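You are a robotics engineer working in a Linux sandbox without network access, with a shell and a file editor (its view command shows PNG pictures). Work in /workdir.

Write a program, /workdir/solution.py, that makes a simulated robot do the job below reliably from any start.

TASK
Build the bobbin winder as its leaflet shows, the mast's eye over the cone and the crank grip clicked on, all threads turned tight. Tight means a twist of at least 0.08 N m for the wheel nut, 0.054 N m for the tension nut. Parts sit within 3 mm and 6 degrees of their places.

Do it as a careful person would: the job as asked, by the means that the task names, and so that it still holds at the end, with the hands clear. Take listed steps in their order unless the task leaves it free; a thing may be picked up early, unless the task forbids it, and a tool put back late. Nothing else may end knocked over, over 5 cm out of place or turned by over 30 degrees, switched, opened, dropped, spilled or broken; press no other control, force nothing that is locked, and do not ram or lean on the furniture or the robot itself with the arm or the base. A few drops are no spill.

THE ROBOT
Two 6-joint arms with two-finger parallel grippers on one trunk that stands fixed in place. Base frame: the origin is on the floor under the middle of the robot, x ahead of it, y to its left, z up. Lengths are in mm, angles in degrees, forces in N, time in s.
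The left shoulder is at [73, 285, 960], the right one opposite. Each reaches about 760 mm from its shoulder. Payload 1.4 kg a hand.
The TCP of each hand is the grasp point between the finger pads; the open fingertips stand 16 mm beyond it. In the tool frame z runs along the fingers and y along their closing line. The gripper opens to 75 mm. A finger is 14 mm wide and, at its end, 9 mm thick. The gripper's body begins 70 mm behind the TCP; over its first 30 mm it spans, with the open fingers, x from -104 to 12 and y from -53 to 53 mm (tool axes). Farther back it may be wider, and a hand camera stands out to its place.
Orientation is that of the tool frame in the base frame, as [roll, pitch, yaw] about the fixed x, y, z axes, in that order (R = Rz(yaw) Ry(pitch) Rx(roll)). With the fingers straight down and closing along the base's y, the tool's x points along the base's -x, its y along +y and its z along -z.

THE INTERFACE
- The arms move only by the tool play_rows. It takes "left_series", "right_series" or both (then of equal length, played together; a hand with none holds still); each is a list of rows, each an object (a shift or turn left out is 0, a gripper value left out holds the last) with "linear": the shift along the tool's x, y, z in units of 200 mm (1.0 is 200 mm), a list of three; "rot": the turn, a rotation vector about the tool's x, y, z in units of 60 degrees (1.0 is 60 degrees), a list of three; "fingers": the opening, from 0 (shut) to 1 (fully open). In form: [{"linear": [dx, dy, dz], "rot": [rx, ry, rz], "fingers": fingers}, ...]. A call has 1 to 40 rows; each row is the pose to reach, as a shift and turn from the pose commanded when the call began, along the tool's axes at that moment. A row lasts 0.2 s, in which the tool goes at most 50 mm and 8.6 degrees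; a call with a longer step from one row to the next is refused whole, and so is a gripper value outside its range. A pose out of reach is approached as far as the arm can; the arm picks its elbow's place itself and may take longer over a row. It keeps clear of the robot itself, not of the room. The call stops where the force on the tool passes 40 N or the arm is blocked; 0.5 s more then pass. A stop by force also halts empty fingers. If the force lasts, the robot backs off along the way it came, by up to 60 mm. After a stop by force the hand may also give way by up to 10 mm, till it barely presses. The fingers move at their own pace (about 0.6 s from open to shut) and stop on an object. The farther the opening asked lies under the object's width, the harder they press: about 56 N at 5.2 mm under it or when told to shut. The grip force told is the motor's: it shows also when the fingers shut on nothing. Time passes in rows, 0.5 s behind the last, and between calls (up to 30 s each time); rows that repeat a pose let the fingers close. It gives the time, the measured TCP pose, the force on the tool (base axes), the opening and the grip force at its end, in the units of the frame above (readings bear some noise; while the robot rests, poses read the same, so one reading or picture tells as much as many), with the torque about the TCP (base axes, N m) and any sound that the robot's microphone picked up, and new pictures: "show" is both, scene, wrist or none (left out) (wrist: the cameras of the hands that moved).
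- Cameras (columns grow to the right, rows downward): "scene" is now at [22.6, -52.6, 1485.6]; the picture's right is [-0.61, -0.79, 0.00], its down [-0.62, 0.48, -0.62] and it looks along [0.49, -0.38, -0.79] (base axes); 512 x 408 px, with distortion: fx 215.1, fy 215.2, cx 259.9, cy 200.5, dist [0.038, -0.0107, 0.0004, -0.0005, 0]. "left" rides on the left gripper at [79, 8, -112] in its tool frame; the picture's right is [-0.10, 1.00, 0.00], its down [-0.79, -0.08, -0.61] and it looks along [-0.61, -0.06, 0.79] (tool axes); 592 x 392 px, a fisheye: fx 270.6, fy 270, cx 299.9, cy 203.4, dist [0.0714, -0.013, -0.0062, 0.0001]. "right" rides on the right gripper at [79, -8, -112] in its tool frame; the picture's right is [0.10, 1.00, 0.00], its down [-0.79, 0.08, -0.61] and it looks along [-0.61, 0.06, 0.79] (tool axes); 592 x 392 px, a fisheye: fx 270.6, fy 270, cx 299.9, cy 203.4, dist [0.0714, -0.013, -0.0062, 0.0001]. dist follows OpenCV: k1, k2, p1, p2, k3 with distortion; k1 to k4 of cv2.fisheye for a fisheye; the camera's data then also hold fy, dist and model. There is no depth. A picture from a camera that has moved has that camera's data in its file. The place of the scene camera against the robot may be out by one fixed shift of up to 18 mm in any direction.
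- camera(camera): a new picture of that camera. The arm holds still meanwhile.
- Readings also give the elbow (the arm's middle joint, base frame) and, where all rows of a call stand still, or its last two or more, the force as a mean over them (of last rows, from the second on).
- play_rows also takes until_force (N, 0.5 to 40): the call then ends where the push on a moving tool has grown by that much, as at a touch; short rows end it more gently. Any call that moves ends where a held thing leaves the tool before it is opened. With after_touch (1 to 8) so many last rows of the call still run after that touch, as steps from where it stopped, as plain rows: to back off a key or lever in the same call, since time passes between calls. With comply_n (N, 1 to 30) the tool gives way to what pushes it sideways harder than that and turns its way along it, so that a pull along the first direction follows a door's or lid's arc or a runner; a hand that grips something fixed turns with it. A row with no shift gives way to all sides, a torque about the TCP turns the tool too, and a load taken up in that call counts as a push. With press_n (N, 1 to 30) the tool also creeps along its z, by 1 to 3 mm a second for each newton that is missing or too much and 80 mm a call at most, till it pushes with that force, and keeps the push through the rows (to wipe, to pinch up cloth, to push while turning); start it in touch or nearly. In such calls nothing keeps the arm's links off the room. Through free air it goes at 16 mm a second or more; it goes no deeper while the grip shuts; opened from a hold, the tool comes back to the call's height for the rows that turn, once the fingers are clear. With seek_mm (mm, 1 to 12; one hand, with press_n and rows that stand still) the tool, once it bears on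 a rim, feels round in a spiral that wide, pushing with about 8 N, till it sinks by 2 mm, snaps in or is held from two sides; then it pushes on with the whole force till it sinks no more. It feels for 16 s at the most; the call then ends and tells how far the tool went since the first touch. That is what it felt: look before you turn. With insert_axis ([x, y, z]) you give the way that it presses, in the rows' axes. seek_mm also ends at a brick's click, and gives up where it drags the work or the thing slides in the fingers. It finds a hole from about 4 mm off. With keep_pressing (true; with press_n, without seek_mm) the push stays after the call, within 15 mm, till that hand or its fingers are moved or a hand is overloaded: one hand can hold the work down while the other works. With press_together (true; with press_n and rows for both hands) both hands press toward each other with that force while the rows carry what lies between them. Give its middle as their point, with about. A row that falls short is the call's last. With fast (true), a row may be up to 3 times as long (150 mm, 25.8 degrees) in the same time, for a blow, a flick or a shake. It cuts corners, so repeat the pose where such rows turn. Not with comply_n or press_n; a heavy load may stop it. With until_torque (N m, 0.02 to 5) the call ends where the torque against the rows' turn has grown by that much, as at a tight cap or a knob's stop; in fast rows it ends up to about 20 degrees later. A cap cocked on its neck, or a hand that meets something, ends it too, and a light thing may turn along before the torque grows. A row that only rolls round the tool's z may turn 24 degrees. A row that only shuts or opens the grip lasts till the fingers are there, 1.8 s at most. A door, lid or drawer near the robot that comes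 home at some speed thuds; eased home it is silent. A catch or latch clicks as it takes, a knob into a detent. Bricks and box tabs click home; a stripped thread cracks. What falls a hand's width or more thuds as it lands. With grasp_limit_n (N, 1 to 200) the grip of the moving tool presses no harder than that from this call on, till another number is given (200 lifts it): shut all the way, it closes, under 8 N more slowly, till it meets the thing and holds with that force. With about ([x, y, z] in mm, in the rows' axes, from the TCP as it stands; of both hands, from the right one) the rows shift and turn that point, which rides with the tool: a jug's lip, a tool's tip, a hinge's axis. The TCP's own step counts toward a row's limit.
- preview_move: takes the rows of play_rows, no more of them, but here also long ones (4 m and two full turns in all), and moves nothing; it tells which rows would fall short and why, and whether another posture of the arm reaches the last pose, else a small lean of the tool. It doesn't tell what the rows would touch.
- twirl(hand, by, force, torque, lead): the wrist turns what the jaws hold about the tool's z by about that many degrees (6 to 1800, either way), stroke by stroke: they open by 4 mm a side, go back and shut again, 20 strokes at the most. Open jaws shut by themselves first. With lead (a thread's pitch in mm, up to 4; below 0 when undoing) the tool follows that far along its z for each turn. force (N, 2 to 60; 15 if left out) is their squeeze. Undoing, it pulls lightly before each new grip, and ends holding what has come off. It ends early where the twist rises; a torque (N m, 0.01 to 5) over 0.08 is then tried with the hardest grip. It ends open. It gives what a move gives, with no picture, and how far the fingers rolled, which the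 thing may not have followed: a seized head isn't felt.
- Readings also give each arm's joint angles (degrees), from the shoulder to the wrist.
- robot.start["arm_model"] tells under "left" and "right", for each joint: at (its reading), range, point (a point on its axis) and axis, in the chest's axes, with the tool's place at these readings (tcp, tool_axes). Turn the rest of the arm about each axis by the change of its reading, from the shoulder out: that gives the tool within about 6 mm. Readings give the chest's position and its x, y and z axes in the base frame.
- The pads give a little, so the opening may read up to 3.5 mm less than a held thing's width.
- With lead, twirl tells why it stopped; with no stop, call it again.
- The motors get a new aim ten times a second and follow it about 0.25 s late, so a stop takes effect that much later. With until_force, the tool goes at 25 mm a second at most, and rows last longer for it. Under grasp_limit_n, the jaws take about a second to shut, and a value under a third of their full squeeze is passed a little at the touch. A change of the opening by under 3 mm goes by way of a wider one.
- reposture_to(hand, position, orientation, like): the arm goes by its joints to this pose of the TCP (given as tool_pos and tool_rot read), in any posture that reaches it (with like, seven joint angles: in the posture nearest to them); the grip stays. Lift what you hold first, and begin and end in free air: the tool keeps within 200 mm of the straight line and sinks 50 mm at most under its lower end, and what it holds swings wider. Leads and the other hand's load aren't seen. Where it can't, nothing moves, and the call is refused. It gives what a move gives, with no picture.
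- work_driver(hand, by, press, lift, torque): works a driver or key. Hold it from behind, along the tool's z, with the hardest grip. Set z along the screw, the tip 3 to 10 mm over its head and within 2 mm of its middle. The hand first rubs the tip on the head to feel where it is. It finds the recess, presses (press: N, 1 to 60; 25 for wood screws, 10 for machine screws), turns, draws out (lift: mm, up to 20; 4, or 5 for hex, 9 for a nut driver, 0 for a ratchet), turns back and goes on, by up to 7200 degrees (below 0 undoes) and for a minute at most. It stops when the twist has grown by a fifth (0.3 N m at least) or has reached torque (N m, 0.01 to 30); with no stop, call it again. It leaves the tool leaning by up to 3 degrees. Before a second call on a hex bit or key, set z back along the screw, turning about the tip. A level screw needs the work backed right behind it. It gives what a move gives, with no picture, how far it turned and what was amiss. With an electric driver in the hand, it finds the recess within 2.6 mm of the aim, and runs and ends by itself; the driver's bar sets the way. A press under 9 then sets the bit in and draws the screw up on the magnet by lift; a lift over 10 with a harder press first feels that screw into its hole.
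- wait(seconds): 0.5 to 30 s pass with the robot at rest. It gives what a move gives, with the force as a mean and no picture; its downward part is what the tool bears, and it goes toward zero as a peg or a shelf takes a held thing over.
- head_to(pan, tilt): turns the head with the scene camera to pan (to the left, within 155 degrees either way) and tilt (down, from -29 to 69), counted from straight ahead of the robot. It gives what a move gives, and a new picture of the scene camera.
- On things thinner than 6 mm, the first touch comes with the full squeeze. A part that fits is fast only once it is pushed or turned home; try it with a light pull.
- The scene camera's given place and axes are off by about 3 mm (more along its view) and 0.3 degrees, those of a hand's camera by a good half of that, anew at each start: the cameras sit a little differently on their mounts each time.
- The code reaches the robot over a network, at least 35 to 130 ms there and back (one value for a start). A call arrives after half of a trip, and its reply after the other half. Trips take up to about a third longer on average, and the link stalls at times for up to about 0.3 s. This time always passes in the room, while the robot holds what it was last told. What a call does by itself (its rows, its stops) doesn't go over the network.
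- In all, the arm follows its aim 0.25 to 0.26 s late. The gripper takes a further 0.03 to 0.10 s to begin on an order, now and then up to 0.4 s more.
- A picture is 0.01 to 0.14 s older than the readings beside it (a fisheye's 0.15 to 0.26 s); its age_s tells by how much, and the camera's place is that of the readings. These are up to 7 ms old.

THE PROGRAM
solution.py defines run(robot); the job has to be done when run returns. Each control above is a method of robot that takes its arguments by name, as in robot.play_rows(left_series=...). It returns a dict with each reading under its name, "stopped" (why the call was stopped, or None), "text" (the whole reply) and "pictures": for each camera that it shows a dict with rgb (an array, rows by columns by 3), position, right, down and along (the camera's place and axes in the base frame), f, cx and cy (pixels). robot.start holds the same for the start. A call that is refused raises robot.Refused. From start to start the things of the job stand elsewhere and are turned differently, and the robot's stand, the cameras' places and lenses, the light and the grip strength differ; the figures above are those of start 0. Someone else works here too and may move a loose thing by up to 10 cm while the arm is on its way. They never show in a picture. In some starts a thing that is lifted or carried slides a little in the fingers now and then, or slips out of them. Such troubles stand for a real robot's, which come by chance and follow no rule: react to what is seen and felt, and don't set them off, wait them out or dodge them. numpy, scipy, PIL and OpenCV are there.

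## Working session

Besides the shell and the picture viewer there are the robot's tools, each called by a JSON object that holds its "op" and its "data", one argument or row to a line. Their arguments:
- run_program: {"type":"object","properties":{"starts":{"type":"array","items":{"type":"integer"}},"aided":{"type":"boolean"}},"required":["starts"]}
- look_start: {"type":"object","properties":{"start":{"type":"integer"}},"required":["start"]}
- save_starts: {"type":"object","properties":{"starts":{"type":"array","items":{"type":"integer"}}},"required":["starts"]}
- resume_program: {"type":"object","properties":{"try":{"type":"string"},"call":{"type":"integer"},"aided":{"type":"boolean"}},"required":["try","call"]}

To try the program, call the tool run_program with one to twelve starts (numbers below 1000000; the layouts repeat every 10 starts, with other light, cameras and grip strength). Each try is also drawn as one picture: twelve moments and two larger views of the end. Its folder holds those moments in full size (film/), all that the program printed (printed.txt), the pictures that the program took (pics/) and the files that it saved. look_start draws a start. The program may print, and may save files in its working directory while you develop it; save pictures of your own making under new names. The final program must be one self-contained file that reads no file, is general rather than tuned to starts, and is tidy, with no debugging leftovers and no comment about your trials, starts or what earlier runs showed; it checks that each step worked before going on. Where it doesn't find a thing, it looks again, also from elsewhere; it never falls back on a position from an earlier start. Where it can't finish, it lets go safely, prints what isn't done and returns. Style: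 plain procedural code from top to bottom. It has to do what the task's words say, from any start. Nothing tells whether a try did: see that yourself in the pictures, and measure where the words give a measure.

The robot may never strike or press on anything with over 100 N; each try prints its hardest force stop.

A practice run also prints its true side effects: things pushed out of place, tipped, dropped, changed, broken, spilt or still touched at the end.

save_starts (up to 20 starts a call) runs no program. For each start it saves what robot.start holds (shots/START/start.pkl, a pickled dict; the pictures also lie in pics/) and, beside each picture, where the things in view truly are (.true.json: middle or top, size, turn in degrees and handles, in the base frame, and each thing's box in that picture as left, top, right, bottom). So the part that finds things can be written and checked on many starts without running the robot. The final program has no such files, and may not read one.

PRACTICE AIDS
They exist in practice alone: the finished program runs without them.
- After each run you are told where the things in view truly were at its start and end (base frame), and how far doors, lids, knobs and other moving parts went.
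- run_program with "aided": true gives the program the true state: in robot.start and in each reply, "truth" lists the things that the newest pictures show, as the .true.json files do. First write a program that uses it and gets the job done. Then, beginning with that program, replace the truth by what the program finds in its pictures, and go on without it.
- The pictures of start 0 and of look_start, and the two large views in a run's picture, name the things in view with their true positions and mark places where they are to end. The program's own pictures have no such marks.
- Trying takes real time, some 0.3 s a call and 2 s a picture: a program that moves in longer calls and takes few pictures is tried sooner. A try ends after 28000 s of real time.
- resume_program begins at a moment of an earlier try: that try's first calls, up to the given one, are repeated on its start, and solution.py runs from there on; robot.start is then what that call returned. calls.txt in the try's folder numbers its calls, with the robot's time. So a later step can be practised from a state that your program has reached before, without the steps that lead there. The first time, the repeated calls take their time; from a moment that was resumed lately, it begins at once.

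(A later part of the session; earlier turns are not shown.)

```bash
cd /workdir; sed -n '/STEP mast/,$p' runs/034_start136/log.txt | grep -vE "takeover|CHECK" | cut -c1-160 | head -150
```

```text
[225 426] STEP mast 0
[225 426]  turning [ 0. 37. 30. 31.]
[236 454]  inspect mast True [-0.4  1.5 -0.3 92. ]
[236 454]  detour mast 39
[236 454]  pick mast right tilt -12 at [ 5. -8. 80.]
[241 482]   see mast pick 0.62 0.93 [-4.4  0.5  1.9]
[244 487]   see mast pick 0.33 0.91 [ 0.2 -0.3  1.1]
[249 495]  picked w 2.5 sc 0.69 slip [-0.5  0.4  0.1 -0.5 -0.7  0.3] err [ 3.1  4.7 -2.6 92. ]
[257 513]  laid mast [307. 119. 746.] err [ 1.4  1.1  0.9 92. ]
[266 530]  inspect mast True [-1.5  1.6 -3.1 92. ]
[266 530]  pick mast right tilt -32 at [ 6. -5. 84.]
[269 542]   see mast pick 0.55 0.92 [-1.4 -0.1 -0.6]
[271 545]   see mast pick 0.64 0.92 [ 0.2  0.4 -1.6]
[274 551] PRINT Trying the mast again: the fingers missed the mast
[282 564] STEP mast 1
[293 586]  inspect mast True [ 2.5  0.8 -1.  92. ]
[293 586]  detour mast 39
[293 586]  pick mast right tilt -32 at [ 4. -7. 84.]
[296 608]   see mast pick 0.59 0.92 [ 0.3 -1.4 -0.4]
[298 612]   see mast pick 0.67 0.92 [0.1 0.2 0.1]
[303 619]  picked w 2.3 sc 0.68 slip [-0.  -0.1  0.2  0.3 -0.  -0.4] err [ 1.7  0.5 -1.3 92. ]
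[303 619]  work yaw 0.0 stroke 0.0 tilt 60
[305 626]   TEXT stopped in row 23 (right hand): the held thing left the tool; the commanded pose is now the measured one ['stopped in row 23 (right hand): the 
[305 626] PRINT Trying the mast again: the right arm was stopped: stopped in row 23 (right hand): the held thing left the tool; the commanded pose is now the me
[311 634] STEP mast 2
[320 644]  inspect mast True [-149.3  -62.1  -11.7   93. ]
[320 644]  detour mast 77
[320 644]  pick mast left tilt 30 at [-33. -26. 155.]
[325 675]   see mast pick 0.44 0.5 [-0.8 -1.   1. ]
[327 678]   see mast pick 0.32 0.41 [-0.1  0.1  0.2]
[328 680] PRINT Trying the mast again: the fingers missed the mast
[334 688] STEP mast 3
[343 700]  inspect mast True [-150.6  -65.   -15.3   93. ]
[343 700]  detour mast 85
[343 700]  pick mast left tilt 22 at [-46. -34. 156.]
[346 726]   see mast pick 0.45 0.69 [-0.3  0.8  0. ]
[348 730]   see mast pick 0.3 0.45 [-0.1 -0.1  0.4]
[349 732] PRINT Trying the mast again: the fingers missed the mast
[355 741] STEP mast 4
[364 756]  inspect mast False [-146.7  -68.5  -16.9   93. ]
[364 756]  FIND AGAIN mast
[385 800]  find mast False 7 
[413 849]  find mast False 15 
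[413 849] PRINT Trying the mast again: the mast was not found
[419 858] STEP mast 5
[419 858]  FIND AGAIN mast
[454 925]  find mast False 9 
[454 925] PRINT Trying the mast again: the mast was not found
[460 935] STEP mast 6
[460 935]  FIND AGAIN mast
[505 1030]  find mast False 11 
[505 1030] PRINT Trying the mast again: the mast was not found
[511 1042] STEP mast 7
[511 1042]  FIND AGAIN mast
[559 1144]  find mast False 12 
[559 1144] PRINT Trying the mast again: the mast was not found
[565 1150] STEP mast 8
[565 1150]  FIND AGAIN mast
[593 1202]  find mast True 8 [-139.9  -54.9   -4.7   93. ]
[593 1202]  detour mast 117
[593 1202]  pick mast left tilt 35 at [-20. -19. 153.]
[596 1218]   see mast pick 0.47 0.56 [-1.4  1.5 -0.3]
[598 1222]   see mast pick 0.46 0.38 [-1.2  0.3 -0.1]
[601 1227] PRINT Trying the mast again: the fingers missed the mast
[607 1235] STEP mast 9
[616 1247]  inspect mast False [-137.3  -54.6   -6.3   93. ]
[616 1247]  FIND AGAIN mast
[625 1263]  find mast True 3 [-184.8  -63.8  -12.9   93. ]
[625 1263]  detour mast 108
[625 1263]  pick mast right tilt 59 at [-64. -47. 156.]
[630 1296]   see mast pick 0.36 0.36 [ 2.4  0.6 -0.4]
[630 1296] PRINT Trying the mast again: the mast isn't where it was
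[638 1309] STEP mast 10
[647 1320]  inspect mast False [-186.   -66.3  -11.7   93. ]
[647 1320]  FIND AGAIN mast
[650 1325]  find mast False 1 
[695 1418]  find mast False 12 
[695 1418] PRINT Trying the mast again: the mast was not found
[701 1429] STEP mast 11
[701 1429]  FIND AGAIN mast
[745 1521]  find mast False 12 
[745 1521] PRINT Trying the mast again: the mast was not found
[751 1528] STEP mast 12
[751 1528]  FIND AGAIN mast
[780 1581]  find mast True 7 [-173.6  -56.9   -5.6   93. ]
[780 1581]  detour mast 64
[780 1581]  pick mast left tilt -9 at [-58. -50. 157.]
[783 1601]   see mast pick 0.32 0.85 [-0.2 -0.4 -0.5]
[783 1601] PRINT Trying the mast again: the mast isn't where it was
[789 1610] STEP mast 13
[798 1622]  inspect mast False [-176.4  -62.9  -14.6   93. ]
[798 1622]  FIND AGAIN mast
[809 1644]  find mast True 3 [-231.3 -113.8  -16.5   93. ]
[809 1644]  detour mast 999
[809 1644]  DRAG mast left 72 [ 40. -69.   0.] lean 40 from [612. 143. 745.] spot [-2. -4.  8.]
[827 1681]  inspect mast False [-182.8 -120.8   -3.    93. ]
[827 1681]  FIND AGAIN mast
[849 1729]  find mast True 6 [-42.2  22.8   9.8  93. ]
[849 1729]  DRAG mast left 44 [ 40. -69.   0.] lean 45 from [380. 197. 747.] spot [ 3. -4. 36.]
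[867 1776]  inspect mast False [-45.9  23.    4.9  93. ]
[867 1776]  FIND AGAIN mast
[895 1845]  find mast True 6 [-183.   -62.6   -8.3   93. ]
[895 1845]  detour mast 88
[895 1845]  pick mast left tilt -10 at [-43. -37. 157.]
[898 1871]   see mast pick 0.49 0.76 [ 3.3 -2.4 -1.4]
[902 1880]   see mast pick 0.42 0.8 [-0.1  0.3  0.9]
[903 1881] PRINT Trying the mast again: the fingers missed the mast
[906 1885] Traceback (most recent call last):
  File "solution.py", line 2568, in run
    try: (globals().get('main') or _run)(p)
         ~~~~~~~~~~~~~~~~~~~~~~~~~~~~~~~^^^
  File "solution.py", line 2669, in main
    for st in STEPS[11:]: do_step(st)
                          ~~~~~~~^^^^
  File "solution.py", line 2594, in g
    r=f(*a,**k)
  File "solution.py", line 2494, in do_step
    raise Trouble(f"the {step.kind} could not be fitted")
<run_path>.Trouble: the mast could not be fitted

[906 1885] PRINT globals().get('main') or _run)(p)
         ~~~~~~~~~~~~~~~~~~~~~~~~~~~~~~~^^^
  File "solution.py", line 2669, in main
    for st in STEPS[11:]: do_step(st)
                          ~~~~~~~^^^^
  File "solution.py", line 2594, in g
    r=f(*a,**k)
  File "solution.py", line 2494, in do_step
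    raise Trouble(f"the {step.kind} could not be fitted")
<run_path>.Trouble: the mast could not be fitted

[906 1885] END cpu 445.94
```

```bash
cd /workdir; for s in 130 132 139 146 134; do echo == $s; sed -n '/STEP mast/,$p' runs/034_start$s/log.txt | grep -vE "takeover|CHECK|see mast|in\?|push" | cut -c1-150; done
```

```text
== 130
[168 315] STEP mast 0
[168 315]  turning [  0.  67. 117.  69.]
[177 336]  inspect mast True [-0.8  1.6 -3.8 92. ]
[177 336]  detour mast 27
[177 336]  pick mast right tilt 24 at [ -8. -16. 155.]
[188 372]  picked w 2.2 sc 0.66 slip [ 0.7 -0.1 -3.5 -0.8  0.4  0.2] err [ 1.7  0.4 -1.8 93. ]
[196 390]  laid mast [ 313. -336.  746.] err [ 4.6  5.2  0.9 92. ]
[205 403]  inspect mast True [ 3.9  0.4 -2.8 92. ]
[205 403]  pick mast right tilt -31 at [ 4. -7. 84.]
[216 424]  picked w 2.1 sc 0.65 slip [-0.3 -0.6 -3.4  0.8 -0.6  0.6] err [ 5.1  1.5  0.3 92. ]
[216 424]  work yaw -0.0 stroke 0.0 tilt 60
[220 439]   watch True 457
[222 439]    side foot 0.8 102 arm 0.56 84 base 0.78 corr [-0.1 -0.  -0.6  0.2 -0.3  0.1] yaw 5 1 true (3.0, 1)
[222 439]   near [ 0.7 -1.4 11.8] true [ 0.3 -0.7 11.5  1. ] slip [ 0.8 -1.2  0.9] sc 0.75 0.78
[225 444]    side foot 0.74 94 arm 0.58 80 base 0.77 corr [-0.1  0.  -2.  -0.  -0.1 -0.2] yaw -2 0 true (-1.0, 0)
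[225 444]   near [0.3 0.5 5.7] true [0.1 0.5 5.1 0. ] slip [ 0.4 -0.9  0.7] sc 0.79 0.77
[231 456]    side foot 0.72 57 arm 0.72 80 base 0.78 corr [ 0.2  0.2 -1.5  0.2 -0.3  0.1] yaw -1 1 true (0.0, 1)
[231 456]   touch [ -0.    0.3 -23.3] true [  0.8  -1.2 -23.5   1. ] slip [ 0.2 -0.4  1.1] sc 0.76 0.78
[231 456]   lowered True
[240 473]  seated True 2 seen [-0.1  0.3  0.3] true [ 0.3 -0.9  0.7  2. ]
[240 473]  eye True 0.69
[240 473] RESULT mast True cpu 110
[240 473] END cpu 110.45
== 132
[164 297] STEP mast 0
[164 297]  turning [ 0. 34. 79. 33.]
[175 320]  inspect mast True [-0.3 -2.  -1.5 92. ]
[175 320]  detour mast 71
[175 320]  pick mast right tilt 43 at [ 5. -5. 86.]
[187 349]  picked w 2.1 sc 0.49 slip [ 0.3  0.2 -0.5 -0.1  0.4 -0.3] err [ 2.  -1.8 -2.1 92. ]
[195 366]  laid mast [488. -48. 746.] err [-5.2 -1.1  0.9 92. ]
[204 383]  inspect mast True [-1.7 -0.3  0.3 92. ]
[204 383]  detour mast 69
[204 383]  pick mast right tilt -23 at [ 4. -7. 82.]
[215 420]  picked w 2.3 sc 0.69 slip [-0.7 -0.   1.9  0.1 -1.  -0.3] err [-2.5 -1.2 -1.3 92. ]
[215 420]  work yaw 90.0 stroke 0.0 tilt 70
[219 433]   watch True 457
[221 433]    side foot 0.61 105 arm 0.45 92 base 0.57 corr [ 0.1  0.2  0.1  1.2 -1.7  0.5] yaw 89 2 true (88.0, 2)
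[221 433]   near [ 2.6 -3.  17.4] true [ 2.7 -3.  16.7  2. ] slip [ 0.6 -1.7 -0. ] sc 0.74 0.57
[224 438]    side foot 0.69 100 arm 0.42 96 base 0.61 corr [-0.   0.2  0.1  1.7 -2.7  0.7] yaw 91 0 true (89.0, 0)
[224 438]   near [ 0.3 -0.7  7.6] true [-0.6 -0.7  7.1  0. ] slip [ 0.9 -2.2  0.2] sc 0.73 0.61
[227 443]    side foot 0.64 103 arm 0.46 97 base 0.61 corr [ 0.   0.2  0.1  1.6 -2.5  0.6] yaw 90 0 true (88.0, 1)
[227 443]   touch [1.6 0.7 0.6] true [ 0.8 -0.1  0.4  1. ] slip [ 0.9 -2.3  0. ] sc 0.8 0.61
[228 454]   rub [-0.4  0. ] 2.0 [  3.1   1.  -13.2]
[233 459]    side foot 0.54 90 arm 0.72 90 base 0.61 corr [-0.1  0.   0.1  1.5 -2.3  0.5] yaw 89 1 true (88.0, 1)
[233 459]   touch [  1.2   0.8 -24.3] true [  2.2   1.2 -24.    1. ] slip [ 1.1 -2.5 -0.1] sc 0.83 0.61
[233 459]   lowered True
[242 477]  seated True 2 seen [-0.3  0.4  0.3] true [-0.7  0.5  0.   2. ]
[242 477]  eye False 90.14
[242 477] RESULT mast False cpu 118
[245 482] STEP mast 1
[245 482]  pick mast left tilt 59 at [ 8. -1. 84.]
[254 499]  picked w 2.0 sc 0.65 slip [-0.3  0.3 -0.5 -0.5 -0.5  0.7] err [-1.2 -1.3 -1.3  1. ]
[254 499]  work yaw 0.0 stroke 0.0 tilt 60
[258 511]   watch True 392
[260 511]    side foot 0.65 87 arm 0.53 85 base 0.72 corr [ 0.1  0.3 -0.4 -1.4  0.1 -0.2] yaw -1 0 true (0.0, 1)
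[260 511]   near [-1.1  0.8 13.3] true [-1.2  0.7 11.9  1. ] slip [-1.6 -0.2  0.5] sc 0.66 0.72
[263 515]    side foot 0.65 87 arm 0.56 85 base 0.72 corr [ 0.1  0.3 -0.6 -1.8  0.1 -0.2] yaw -1 0 true (1.0, 0)
[263 515]   near [-1.7 -0.9  6.8] true [-0.4 -2.3  5.8  0. ] slip [-1.9 -0.1  0.5] sc 0.67 0.72
[266 521]    side foot 0.6 88 arm 0.6 84 base 0.68 corr [ 0.1  0.3  1.7 -1.9  0.3 -0.6] yaw 2 0 true (2.0, 0)
[266 521]   touch [ 0.6 -0.   0.4] true [ 2.2 -0.8  0.2  0. ] slip [-1.6  0.1  0. ] sc 0.66 0.68
[267 532]   rub [0.3 0.2] 2.0 [ 1.8  2.1 -5.7]
[272 538]    side foot 0.62 58 arm 0.63 84 base 0.63 corr [ 0.2  1.   2.2 -2.9  0.3 -0.4] yaw 2 1 true (0.0, 2)
[272 538]   touch [ -0.2   0.5 -23.8] true [ -0.1   1.  -23.5   2. ] slip [-3.5  0.2  0.3] sc 0.64 0.63
[272 538]   lowered True
[281 554]  seated True 2 seen [-0.1  0.3  0.2] true [ 0.3 -0.2  0.1  2. ]
[281 554]  eye True -0.24
[281 554] RESULT mast True cpu 133
[281 554] END cpu 132.54
== 139
[245 441] STEP mast 0
[245 441]  turning [ 0. 36. 80. 35.]
[254 453]  inspect mast True [ 4.  -0.8  1.7 92. ]
[254 453]  detour mast 181
[254 453]  pick mast right tilt 57 at [-64. -44. 156.]
[269 493]  picked w 2.9 sc 0.63 slip [ 0.5 -0.2  1.7  0.  -0.3  0.7] err [  3.1   0.5  -0.6 107. ]
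[277 510]  laid mast [ 594. -245.  746.] err [ -1.6   4.3 -14.3  92. ]
[286 526]  inspect mast True [ 0.3 -2.3 -0.7 92. ]
[286 526]  detour mast 71
[286 526]  pick mast right tilt -23 at [ 5. -7. 82.]
[298 565]  picked w 2.1 sc 0.82 slip [-0.8 -0.7 -0.1  1.3 -1.   0.8] err [-2.4 -2.5 -0.2 93. ]
[298 565]  work yaw 90.0 stroke 0.0 tilt 71
[302 579]   watch True 455
[304 579]    side foot 0.6 129 arm 0.53 97 base 0.74 corr [ 0.   0.  -0.3 -0.   0.1  0. ] yaw 91 1 true (90.0, 1)
[304 579]   near [ 0.6 -2.2 17.3] true [-0.4 -2.1 16.6  1. ] slip [ 0.4 -0.8  0.7] sc 0.68 0.74
[307 583]    side foot 0.56 130 arm 0.55 97 base 0.74 corr [-0.  -0.1  0.9 -0.   0.  -0.1] yaw 90 0 true (89.0, 0)
[307 583]   near [1.7 0.3 5.1] true [ 0.6 -0.4  3.9  0. ] slip [ 0.3 -0.9  0.6] sc 0.7 0.74
[310 589]    side foot 0.53 125 arm 0.51 97 base 0.75 corr [-0.2 -0.3  0.9  0.2 -0.4 -0.3] yaw 91 1 true (89.0, 1)
[310 589]   touch [-1.3  1.1  0.1] true [-3.   0.8  0.6  1. ] slip [ 0.2 -0.6  0.2] sc 0.71 0.75
[311 600]   rub [-0.2 -0.3] 2.0 [  3.5   5.2 -14.8]
[315 604]    side foot 0.46 100 arm 0.64 97 base 0.74 corr [-0.1 -0.2  1.2  0.2 -0.4 -0.2] yaw 89 1 true (90.0, 3)
[315 604]   touch [  2.1   1.9 -17.3] true [  1.3   2.8 -16.7   3. ] slip [-0.2  0.1  0.4] sc 0.62 0.74
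[319 611]    side foot 0.51 85 arm 0.65 97 base 0.72 corr [ 0.4  0.3  1.2 -0.3  0.2 -0. ] yaw 91 1 true (90.0, 2)
[319 611]   touch [  1.5   1.5 -21.8] true [  0.7   1.9 -21.9   2. ] slip [-0.6  0.4  0.5] sc 0.61 0.72
[322 616]    side foot 0.55 92 arm 0.69 97 base 0.76 corr [ 0.7  0.8  1.5 -0.8  0.9  0.3] yaw 90 1 true (90.0, 2)
[322 616]   touch [  1.3   1.  -23.6] true [  0.8   1.2 -23.1   2. ] slip [-1.   1.1  0.7] sc 0.62 0.76
[322 616]   lowered True
[331 633]  seated True 2 seen [-0.4  0.3  0.2] true [-1.2  0.1 -0.2  2. ]
[331 633]  eye False 90.28
[331 633] RESULT mast False cpu 131
[334 637] STEP mast 1
[334 637]  pick mast left tilt 59 at [ 8. -1. 84.]
[342 651]  picked w 1.9 sc 0.6 slip [-0.5  0.2  0.9 -0.3 -0.6  0.3] err [-1.6  0.3  0.3  1. ]
[342 651]  work yaw 0.0 stroke 0.0 tilt 60
[346 663]   watch True 328
[348 663]    side foot 0.49 140 arm 0.37 97 base 0.71 corr [-0.  -0.   0.   0.1 -0.  -0. ] yaw 2 0 true (-3.0, 0)
[348 663]   near [ 0.2  0.4 14.6] true [-0.4  2.2 14.1  0. ] slip [ 0.8 -0.9  0.6] sc 0.74 0.71
[351 668]    side foot 0.52 138 arm 0.33 112 base 0.71 corr [-0.1 -0.   0.   0.2 -0.1 -0.1] yaw 0 0 true (-5.0, 1)
[351 668]   near [-0.7  0.9  7.3] true [-1.3  3.6  6.8  1. ] slip [ 0.9 -1.   0.5] sc 0.73 0.71
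[354 673]    side foot 0.43 121 arm 0.64 89 base 0.69 corr [-0.1 -0.  -6.9  0.2 -0.1 -0.1] yaw -6 1 true (-5.0, 0)
[354 673]   touch [-0.8  0.7 -0.4] true [ 0.3 -0.9 -0.3  0. ] slip [-0.6 -0.6  0.6] sc 0.74 0.69
[355 685]   rub [ 0.3 -0.4] 2.0 [ 0.1 -1.3 -5.9]
[360 690]    side foot 0.44 85 arm 0.59 101 base 0.64 corr [-0.1 -0.  -2.9  0.2 -0.1 -0.1] yaw 1 0 true (-1.0, 0)
[360 690]   touch [ -0.9   0.1 -23.4] true [  0.8   1.1 -23.8   0. ] slip [-0.1 -0.5  0.7] sc 0.68 0.64
[360 690]   lowered True
[369 706]  seated True 2 seen [-0.4 -0.1 -0.1] true [-1.   0.   0.2  0. ]
[369 706]  eye True -0.5
[369 706] RESULT mast True cpu 149
[369 706] END cpu 149.14
== 146
[196 378] STEP mast 0
[196 378]  turning [ 0. 37. 30. 32.]
[205 397]  inspect mast True [ 1.7  0.6  2.5 92. ]
[205 397]  DRAG mast right 35 [-75.  27.   0.] lean 55 from [ 643. -185.  744.] spot [-54. -39. 155.]
[221 430]  inspect mast True [-2.6  2.7 -0.4 92. ]
[221 430]  DRAG mast right 37 [-75.  27.   0.] lean 55 from [ 645. -183.  747.] spot [-54. -39. 155.]
[237 463]  inspect mast True [ 0.4  6.6 -2.4 92. ]
[237 463]  detour mast 999
[237 463] PRINT Trying the mast again: no hand can bring the mast to its place
[245 481] STEP mast 1
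[254 494]  inspect mast True [ 0.  -0.5  1.6 92. ]
[254 494]  DRAG mast right 29 [-80.   0.   0.] lean 55 from [ 647. -177.  743.] spot [ 2. -4. 36.]
[272 536]  inspect mast False [-14.9 116.7 -16.4  92. ]
[272 536]  FIND AGAIN mast
[283 558]  find mast True 3 [-2.8  3.   0.2 92. ]
[283 558]  DRAG mast right 35 [-75.  27.   0.] lean 55 from [ 648. -186.  745.] spot [-55. -39. 155.]
[301 600]  inspect mast True [ 0.3  5.   3.6 92. ]
[301 600]  DRAG mast right 51 [-80.   0.   0.] lean 55 from [ 647. -185.  743.] spot [-54. -39. 155.]
[317 634]  inspect mast True [ 2.2  6.3  1.2 92. ]
[317 634]  DRAG mast right 7 [-80.   0.   0.] lean 55 from [ 645. -172.  746.] spot [ 2. -4. 36.]
[333 667]  inspect mast True [ 0.7  5.4 -2.5 92. ]
[333 667]  detour mast 89
[333 667]  pick mast right tilt 30 at [-8.  1. 53.]
[345 698]  picked w 2.2 sc 0.63 slip [-1.   0.8 -1.8 -0.8 -1.5 -0. ] err [ 0.5  3.1 -3.6 92. ]
[353 715]  laid mast [342.  69. 746.] err [ 0.   8.4  0.7 92. ]
[362 733]  inspect mast True [ 0.4  5.1 -0.1 92. ]
[362 733]  detour mast 76
[362 733]  pick mast right tilt -21 at [-5.  7. 82.]
[373 773]  picked w 2.4 sc 0.8 slip [-0.5  0.3  1.7  0.1 -0.5 -0.6] err [ 1.8  1.8  0.7 92. ]
[373 773]  work yaw 180.0 stroke 0.0 tilt 70
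[377 786]   watch True 325
[379 786]    side foot 0.56 176 arm 0.45 111 base 0.72 corr [ 0.1  0.4  0.  -0.9  1.3 -0.1] yaw 179 0 true (178.0, 1)
[379 786]   near [ 2.5 -0.6 15.6] true [ 3.2 -2.1 14.8  1. ] slip [-0.8  0.7 -0.8] sc 0.81 0.72
[382 792]    side foot 0.58 171 arm 0.39 112 base 0.71 corr [ 0.2  0.4  0.  -1.5  2.3  0.1] yaw -180 0 true (179.0, 1)
[382 792]   near [0.7 0.1 6.5] true [ 1.3 -0.4  5.8  1. ] slip [-1.5  1.8 -0.6] sc 0.83 0.71
[388 804]    side foot 0.59 127 arm 0.43 110 base 0.61 corr [-0.1 -0.1  0.  -1.4  1.7  0.7] yaw 180 0 true (-179.0, 0)
[388 804]   touch [  0.1   0.  -23.6] true [ -0.4  -0.5 -24.1   0. ] slip [-1.8  1.7  0. ] sc 0.81 0.61
[388 804]   lowered True
[397 822]  seated True 2 seen [-0.1  0.3  0.4] true [-0.7 -0.5 -0.   2. ]
[397 822]  eye False -179.32
[397 822] RESULT mast False cpu 167
[400 829] STEP mast 2
[400 829]  pick mast left tilt -9 at [ 1. -1. 87.]
[409 852]  picked w 2.9 sc 0.51 slip [-0.   0.1  0.3 -0.1  0.2 -0.2] err [-3.7  1.3  0.5  1. ]
[409 852]  work yaw -0.0 stroke 0.0 tilt -10
[413 868]   watch True 537
[415 868]    side foot 0.87 80 arm 0.7 75 base 0.7 corr [-0.1 -0.   2.1  0.9 -0.1  0.3] yaw 2 0 true (1.0, 0)
[415 868]   near [ 3.9  0.7 14.9] true [ 4.5  0.7 15.2  0. ] slip [ 1.5 -0.1  0.7] sc 0.56 0.7
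[418 873]    side foot 0.72 81 arm 0.68 73 base 0.69 corr [-0.1  0.5  0.7  0.6  0.1  0.3] yaw -1 0 true (-2.0, 1)
[418 873]   near [-2.1 -0.6  4.8] true [-2.  -0.8  5.7  1. ] slip [1.5 0.1 0.6] sc 0.51 0.69
[424 884]    side foot 0.73 46 arm 0.46 76 base 0.69 corr [-0.2 -0.3  0.7  1.4 -0.4 -1. ] yaw 0 0 true (0.0, 0)
[424 884]   touch [ -0.    0.2 -25.5] true [  1.1  -0.9 -23.8   0. ] slip [ 1.4 -0.  -0.8] sc 0.42 0.69
[424 884]   lowered True
[433 901]  seated True 2 seen [ 0.1 -0.1 -0.4] true [ 0.3 -0.2  0.8  1. ]
[433 901]  eye True -0.61
[433 901] RESULT mast True cpu 182
[433 901] END cpu 181.4
== 134
[191 362] STEP mast 0
[191 362]  turning [ 0. 48. 78. 62.]
[200 381]  inspect mast True [-3.7 -0.8  0.2 88. ]
[200 381]  detour mast 44
[200 381]  pick mast right tilt 41 at [  2.  -7. 111.]
[214 424]  picked w 2.2 sc 0.45 slip [ 0.1  0.1 -0.3  0.3  0.2  0.6] err [-2.2 -2.4  1.  87. ]
[222 439]  laid mast [555.  89. 746.] err [ 1.9  1.2  0.9 92. ]
[233 461]  inspect mast True [ 0.4 -0.2 -1.3 92. ]
[233 461]  pick mast left tilt -32 at [ 4. -7. 62.]
[243 484]  picked w 2.2 sc 0.79 slip [-0.1  0.   1.6  0.1  0.1 -0.6] err [-0.2 -0.1 -3.3 93. ]
[243 484]  work yaw 0.0 stroke 0.0 tilt 60
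[248 501]   watch True 535
[249 501] PRINT Trying the mast again: the base isn't where it was
[257 517] STEP mast 1
[257 517]  work yaw 0.0 stroke 0.0 tilt 60
[261 529]   watch True 534
[263 529]    side foot 0.8 22 arm 0.62 54 base 0.76 corr [0.  0.  3.6 0.  0.  0. ] yaw 3 0 true (-2.0, 0)
[263 529]   near [ 0.7  0.5 14. ] true [-0.7  2.  12.9  0. ] slip [-0.1 -0.3 -0.7] sc 0.72 0.76
[266 534]    side foot 0.67 17 arm 0.48 52 base 0.77 corr [0.  0.  1.3 0.  0.  0. ] yaw -2 1 true (-5.0, 1)
[266 534]   near [ 0.6 -0.7  6.8] true [ 0.8 -0.1  5.9  1. ] slip [-0.2 -0.1 -0.8] sc 0.77 0.77
[269 539]    side foot 0.55 17 arm 0.68 55 base 0.76 corr [ 0.   0.  -0.9  0.   0.   0. ] yaw -1 0 true (-2.0, 0)
[269 539]   touch [-0.9  1.9  0.9] true [-0.6  1.1 -0.1  0. ] slip [-0.2 -0.1 -0.7] sc 0.77 0.76
[270 550]   rub [ 0.  -0.2] 2.0 [ 0.2 -1.8 -9.9]
[275 556]    side foot 0.0 0 arm 0.68 56 base 0.73 corr [0.  0.  0.6 0.  0.  0. ] yaw -2 0 true (0.0, 1)
[275 556]   touch [  0.4  -0.1 -23.6] true [  1.2  -2.5 -24.2   1. ] slip [-0.1 -0.1 -0.7] sc 0.76 0.73
[275 556]   lowered True
[284 573]  seated True 2 seen [0.2 0.2 0.3] true [-0.  -0.4 -0.1  2. ]
[284 573]  eye True 0.21
[284 573] RESULT mast True cpu 128
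[284 573] END cpu 127.81
```

```bash
cd /workdir; SC=1.2 COLS=2 python dev/pics.py 034_start136:303,314,317,320; cat src/f_find.py
```

```text
# ------------------------------------------------------------------ finding the parts

def on_bench(points, margin=0.0):
    """Which points lie over the part of the bench where the winder's parts can be."""
    x, y = np.moveaxis(apply(inv(job.bench), points)[..., :2], -1, 0)
    return (x > -430 + margin) & (x < 200) & (y > margin - job.wall) & (y < 160 - margin) & (
        apply(inv(job.leaflet), points)[..., 0] < 200 * (y < (inv(job.bench) @ job.leaflet)[1, 3] - LEAFLET_WIDTH / 2) - margin)


def tints(view):
    """For each pixel, how much lighter, redder and yellower than the table it is."""
    if not hasattr(view, "tints"):
        r, g, b = np.moveaxis(np.log(view.rgb.astype(np.float32) + 10), 2, 0)
        image = np.dstack([(r + g + b) / 3, r - g, g - b])
        uv = np.stack(np.meshgrid(np.arange(4, image.shape[1], 8.0), np.arange(4, image.shape[0], 8.0)), -1)
        table = shown(view, uv) & on_bench(at_height(view, uv, TABLE), 15).reshape(uv.shape[:2])
        cells = sample(image, uv)
        usual = np.median(cells[table if table.sum() > 20 else shown(view, uv)], 0)
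        plain = (table & np.all(abs(cells - usual) < (0.35, 0.06, 0.06), -1)).astype(np.float32)
        light = cv2.GaussianBlur(plain * (cells[..., 0] - usual[0]), (0, 0), 4) / (cv2.GaussianBlur(plain, (0, 0), 4) + 0.02)
        view.tints = image - usual
        view.tints[..., 0] -= cv2.resize(light, image.shape[1::-1])
    return view.tints


def silhouette(view, shape, T, cover):
    """Pixels that a shape at T covers, and the solids in cover leave open."""
    corners = pixels(view, np.vstack([apply(s.T, np.array([(x, y, z) for x in (-1, 1) for y in (-1, 1) for z in s.z[[0, -1]]])
                                            * np.r_[s.half + s.r.max(), 1]) for s in placed(shape, T)]))
    low, high = corners.min(0), corners.max(0)
    step = max(np.sqrt(np.prod(high - low) / 500), 0.7)
    uv = np.stack(np.meshgrid(np.arange(low[0], high[0], step), np.arange(low[1], high[1], step)), -1).reshape(-1, 2)
    uv = uv[shown(view, uv)] if len(uv) else uv
    if len(uv) < 10:
        return uv[:0]
    eye, along = view.T[:3, 3], rays(view, uv)
    covered = np.any([hides(s, eye + 1000 * along, eye) for s in placed(shape, T)], 0)
    for s in cover:
        covered &= ~hides(s, eye + (norm(T[:3, 3] - eye) - 12) * along, eye)
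    return uv[covered]


def likeness(tint, kind):
    """How well pixels match the colour of this kind of thing, from 0 to 1."""
    light, red, yellow = LOOKS[kind]
    hue = np.exp(-0.5 * ((tint[..., 1] - red) ** 2 + (tint[..., 2] - yellow) ** 2) / (0.05 + 0.22 * np.hypot(red, yellow)) ** 2)
    return hue * np.clip(tint[..., 0] / light, 0, 1) if light else hue


def sharpness(view, points):
    """How well a picture shows these points; zero where it doesn't."""
    eye = view.T[:3, 3]
    over_trunk = eye[0] + (points[..., 0] - eye[0]) * (eye[2] - 855) / (eye[2] - points[..., 2]) < 172
    return shown(view, pixels(view, points)) * ~(over_trunk & (eye[2] > 855)) * (200 / norm(points - eye, axis=-1)) ** 3


def best_views(views, point, count):
    rated = sorted(((sharpness(view, point + [(0, 0, 0), (12, 0, 0), (-12, 0, 0), (0, 12, 0), (0, -12, 0)]).min(), i)
                    for i, view in enumerate(views)), reverse=True)
    return [views[i] for rate, i in rated[:count] if rate > 0.15 * rated[0][0]]


def blur_of(view, thing):
    """The doubt about the camera's own pose, as it bears on a thing in the picture."""
    return np.diag(np.repeat([0.3, 0.5 + norm(thing.T[:3, 3] - view.T[:3, 3]) / 200], 3) ** 2)


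def fit_thing(view, thing, search=0.0):
    cover = others(thing, thing.T[:3, 3])
    found = fit(view, thing.shape, thing.T, thing.doubt + blur_of(view, thing), search, cover)
    covered = silhouette(view, thing.shape, found.T, cover)
    found.colour = likeness(sample(tints(view), covered), thing.kind).mean() if len(covered) else 0.0
    found.good = found.score > 0.42 and found.colour > 0.15
    return found


def sight(view, thing, search=0.0):
    """Fits a thing in a picture; a good fit corrects its pose and narrows the doubt about it."""
    found, blur = fit_thing(view, thing, search), blur_of(view, thing)
    if found.good:
        weight = found.info - found.info @ np.linalg.solve(found.info + inv(blur), found.info)
        thing.T = thing.T @ motion(thing.doubt @ np.linalg.solve(thing.doubt + blur, step_of(inv(thing.T) @ found.T)))
        thing.doubt = inv(inv(thing.doubt) + weight)
    return found


def suppose(thing, T, across, tipping=0.3, high=0.3):
    """Takes a thing to be at T, give or take so many mm across, degrees of tipping and mm in height."""
    round_ = lean(T) < 20 and thing.kind not in ("board", "block", "wheel", "mast")
    frame = np.kron(np.eye(2), T[:3, :3])
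    thing.T, thing.doubt = T, frame.T @ np.diag(np.square([tipping, tipping, 0.3 if round_ else 3, across, across, high])) @ frame


def middle_of(thing):
    return apply(thing.T, (-12, -8, 90) if thing.kind == "mast" else (0, 0, thing.shape[0].z[-1] / 2))


CELL = 2.0
BENCH_GRID = np.stack(np.meshgrid(np.arange(-450, 200, CELL), np.arange(-640, 180, CELL), [0], indexing="ij"), -1)[:, :, 0]


def bench_map(views, kind, height):
    """Points of the bench at this height, and how much all pictures together show this kind's colour there."""
    points = apply(job.bench, BENCH_GRID + height * UP)
    total, weights = np.zeros(points.shape[:2]), np.full(points.shape[:2], 0.01)
    for view in views:
        if height not in view.maps:
            view.maps[height] = pixels(view, points).astype(np.float32), sharpness(view, points).astype(np.float16)
        uv, weight = view.maps[height]
        total += weight * cv2.remap(likeness(tints(view), kind).astype(np.float32), uv, None, cv2.INTER_LINEAR)
        weights += weight
    return points, (total / weights).astype(np.float32)


def patches(views, kind, height, half, radius, count, taken):
    """Level poses, best first, of patches of this kind's colour that have the form of a rounded slab."""
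    points, like = bench_map(views, kind, height)
    side = np.arange(-int((max(half) + radius + 14) / CELL), int((max(half) + radius + 14) / CELL) + 1) * CELL
    cells, yaws, scores = np.stack(np.meshgrid(side, side, indexing="ij"), -1), np.arange(0, 180, min(180, 330 / (max(half) + 1e-9))), []
    for yaw in yaws:
        out = norm(np.maximum(abs(cells @ turn("z", yaw)[:2, :2]) - half, 0), axis=-1) - radius
        inside, around = out < 0, (out > 4) & (out < 12)
        scores.append(cv2.filter2D(like, -1, (inside / inside.sum() - 1.3 * around / around.sum()).astype(np.float32)))
    best, found = np.max(scores, 0) * on_bench(points) * np.exp(-(np.maximum(BENCH_GRID[..., 1] - 20, 0) / 70) ** 2), []
    for thing in taken:
        s = placed(thing.shape, thing.T)[0]
        best[norm(np.maximum(abs(apply(inv(s.T), points))[..., :2] - s.half, 0), axis=-1) < s.r.max() + 3] = 0
    while len(found) < count and best.max() > 0.04:
        i, j = np.unravel_index(np.argmax(best), best.shape)
        yaw = heading(job.bench[:3, 0]) + yaws[np.argmax([score[i, j] for score in scores])]
        found.append((best[i, j], shift(*points[i, j, :2], TABLE) @ turn("z", yaw)))
        best[norm(points - points[i, j], axis=-1) < radius + max(half) + 10] = 0
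    return found


def judge(views, thing, search):
    """A guess: how well the thing, as it is supposed to be, explains its best pictures, and its fitted pose."""
    fits = [sight(view, thing, search) for view in best_views(views, middle_of(thing), 3)]
    return Record(rating=sum(found.score + 0.25 * found.colour for found in fits) * 1.1 / (len(fits) + 0.4), T=thing.T, doubt=thing.doubt)


def upright(thing):
    return thing.T is not None and lean(thing.T) < 20


def first(kind):
    return next((thing for thing in job.things if thing.kind == kind and thing.T is not None), None)


def turn_to_crank(views, wheel, within=180):
    """Turns the wheel's pose to where the light top of its crank pin shows; tells whether it showed."""
    poses, light = wheel.T @ turn("z", np.arange(-within, within, 1.5)), 0
    tops, views = apply(poses, [(*CRANK, CRANK_TOP)])[:, 0], best_views(views, wheel.T[:3, 3], 3)
    beside = [apply(poses @ turn("z", angle), [(*CRANK, CRANK_TOP)])[:, 0] for angle in (-10, 10)]
    cover = others(wheel, wheel.T[:3, 3]) + placed(wheel.shape[:1], wheel.T)
    for view in views:
        tint = cv2.GaussianBlur(tints(view), (0, 0), 1.2)
        top, rim = sample(tint, pixels(view, tops)), sample(tint, pixels(view, np.array(beside))).mean(0)
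        free = shown(view, pixels(view, tops)) & ~np.any([hides(s, tops, view.T[:3, 3], 2) for s in cover], 0)
        light = light + free * (top[:, 0] - rim[:, 0] - 0.3 * abs(top[:, 1]) + 0.3 * rim[:, 1]) / len(views)
    if np.max(light) < 0.3:
        return False
    found = fit(views[0], wheel.shape[1:], poses[np.argmax(light)], (0.05, 0.05, 0.05, 1.5, 1.5, 0.1), 1.5, cover)
    wheel.T = found.T if found.score > 0.35 and len(views) == 1 else poses[np.argmax(light)]
    return found.score > 0.35


def guess_upright(views, thing):
    """Guesses about a thing that stands on the table or on one of the board's stands."""
    body, board = thing.shape[0], first("board")
    taken = [t for t in job.things if t is not thing and upright(t) and (t is not board or LOOKS[thing.kind] == WOOD)]
    found, guesses = patches(views, thing.kind, 6 * round(min(0.6 * body.z[-1], 24) / 6), body.half, body.r.max(), 9, taken), []
    places = [(strength, T) for strength, T in found if strength > 0.25 * found[0][0]]
    if body.half.any():
        places = [(strength, T @ turn("z", yaw)) for strength, T in places[:4] for yaw in (0, -8, 8, -16, 16)]
    if board and thing.kind in ("washer", "disc"):
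        places += [(0.8, T) for T in board.T @ shift(np.array([-60, 0, 60]), 0, STAND)
                   if all(norm((T - t.T)[:2, 3]) > 15 for t in taken)]
    for strength, T in places:
        suppose(thing, T, 7)
        if thing.kind == "wheel":
            judge(views, thing, 16)
            turn_to_crank(views, thing)
            suppose(thing, thing.T, 4)
        guesses.append(judge(views, thing, 6 + 0.3 * max(body.r.max(), body.z[-1] / 2, body.half.min())))
        guesses[-1].rating += 0.25 * strength
    return guesses


def guess_rod(views, rod):
    """Guesses about the rod in either end of its block, where it may lean."""
    block = first("block")
    guesses = []
    for T in block.T @ shift(np.array([-25, 25]), 0, 6) if block else ():
        suppose(rod, leaning(best_views(views, apply(T, 42 * UP), 3), rod.shape, T, 9, others(rod, T[:3, 3])), 1.5, 1.5)
        guesses.append(judge(views, rod, 3))
        guesses[-1].rating += 0.1
    return guesses


def ridge(views, starts, ends, radius):
    """How clearly the pictures show a thin bar between each start and end."""
    total = np.zeros(starts.shape[:-1])
    for view in views:
        points = starts[..., None, :] + np.linspace(0.1, 0.9, 14)[:, None] * (ends - starts)[..., None, :]
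        across = unit(np.cross((ends - starts)[..., None, :], points - view.T[:3, 3]))
        uv = pixels(view, points)
        step = pixels(view, points + across) - uv
        reach = radius + 2 / norm(step, axis=-1, keepdims=True)
        middle, left, right = (sample(tints(view), uv + side * reach * step) for side in (0, 1, -1))
        contrast = np.minimum(norm(middle - left, axis=-1), norm(middle - right, axis=-1)) - 2 * abs(middle[..., 1:]).max(-1) * 0.2
        total = total + (np.clip(contrast, 0, 0.3) * shown(view, uv)).mean(-1)
    return total / max(len(views), 1) / 0.3


def rate_mast(views, poses):
    """How clearly the pictures show the mast's black foot, its stem and its arm in these poses (rows)."""
    foot, neck, bend, eye = np.moveaxis(apply(poses, [(0, 0, 0), (0, 0, MAST_FOOT), (0, 0, MAST_TOP), (*MAST_EYE, MAST_TOP)]), 1, 0)
    along = apply(poses, np.array([3, 8, 15, 22, 29, 36, 41, -11, -8, 52, 55])[:, None] * UP)
    black = sum(likeness(sample(tints(view), pixels(view, along)), "tyre") for view in views) / len(views)
    sunk = np.maximum(TABLE + 2 - np.minimum(np.minimum(foot[:, 2], bend[:, 2]), eye[:, 2]), 0) / 20 + (eye[:, 2] - TABLE) / 1000
    return np.column_stack([0.5 * ridge(views, foot, neck, 5) + 0.8 * (black[:, :7].mean(1) - black[:, 7:].mean(1)),
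                            ridge(views, neck, bend, 2), ridge(views, bend, eye, 2) - sunk])


def polish_mast(views, mast, T):
    """A list with the guess that comes of nudging this pose of the mast, or an empty one."""
    near = best_views(views, apply(T, (0, 0, 90)), 4)
    for size in (1, 0.7, 0.4) if near else ():
        nudges = motion(job.rng.normal(0, size, (300, 6)) * (1.2, 1.2, 4, 1.5, 1.5, 2) * (np.arange(300) > 0)[:, None])
        tried = T @ shift(0, 0, 60) @ nudges @ shift(0, 0, -60)
        shows = rate_mast(near, tried)
        T, shows = tried[np.argmax(shows.sum(1))], shows[np.argmax(shows.sum(1))]
    if not near or shows.min() < 0.15 or not on_bench(apply(T, [(0, 0, 20), (0, 0, MAST_TOP)]), -15).all():
        return []
    suppose(mast, T, 2, 2, 1.5)
    guess = judge(views, mast, 0)
    guess.rating = 0.75 * guess.rating + 0.25 * shows.min() + 0.3 * shows.mean()
    return [guess]


def guess_mast(views, mast):
    """Guesses about the lying mast: first its black foot, then its stem, then its arm."""
    guesses, taken = [], [t for t in job.things if t is not mast and upright(t) and t.kind not in ("block", "rod")]
    for _, foot in patches(views, "tyre", 6, np.array([16.0, 0.0]), 4.5, 5, taken):
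        yaw, rise, side = (a.ravel() for a in np.meshgrid(np.r_[-13:14, 167:194], np.arange(-2, 13, 2.0), (-2, 0, 2)))
        poses = foot @ turn("z", yaw) @ shift(0, side, 5) @ turn("y", 90 - rise) @ shift(0, 0, -MAST_FOOT / 2)
        stems = ridge(best_views(views, foot[:3, 3], 4), *np.moveaxis(apply(poses, [(0, 0, MAST_FOOT), (0, 0, MAST_TOP)]), 1, 0), 2)
        roll, along = (a.ravel() for a in np.meshgrid(np.arange(0, 360, 4.0), np.arange(-12, 13, 2.0)))
        poses = poses[np.argmax(stems - rise / 300)] @ shift(0, 0, along) @ turn("z", roll)
        near = best_views(views, apply(poses[0], (0, 0, 90)), 4)
        if stems.max() > 0.15 and near:
            shows = rate_mast(near, poses).sum(1)
            for _ in range(3):
                guesses += polish_mast(views, mast, poses[np.argmax(shows)])
                shows[abs(wrap(roll - roll[np.argmax(shows)])) < 30] = -9
    return guesses


def guesses_about(views, thing):
    """Guesses about a thing, best first; one beyond the tape is likelier to be a part of the other kit."""
    guesses = {"mast": guess_mast, "rod": guess_rod}.get(thing.kind, guess_upright)(views, thing)
    thing.T = None
    return sorted(guesses, key=lambda guess: np.clip((inv(job.bench) @ guess.T)[1, 3] / 400, 0, 0.2) - guess.rating)


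def find(views, thing):
    """Finds a thing in these pictures; where they leave a doubt, it adds closer ones of the likeliest places."""
    checked = []
    for _ in range(6):
        guesses = guesses_about(views, thing)
        if not guesses:
            return False
        best = guesses[0]
        rival = max([g.rating for g in guesses if norm((g.T - best.T) @ (-30, 0, 0, 1) if thing.kind == "mast" else (g.T - best.T)[:3, 3]) > 15
                     and thing.kind != "disc"], default=0)
        unchecked = [g for g in guesses if all(norm((g.T - T)[:3, 3]) > 25 for T in checked)]
        if best.rating > max(0.8, rival + 0.2) or best.rating > 0.7 and not any(g is best for g in unchecked):
            thing.T, thing.doubt = best.T, best.doubt
            return True
        if not unchecked:
            return False
        thing.T = unchecked[0].T
        checked.append(thing.T)
        views.append(look_at(middle_of(thing), 200, before=best_views(views, middle_of(thing), 1), skip=[thing]))
    thing.T = None
    return False


def find_parts(views):
    """Finds the plainest things first, since they tell where the others can't be."""
    for kind in ("wheel", "cone", "board", "block", "rod", "washer", "disc", "disc", "seat", "crank grip", "bobbin",
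                 "tension nut", "tyre", "wheel nut", "mast", "spindle", "spring"):
        find(views, new_thing(kind))
```

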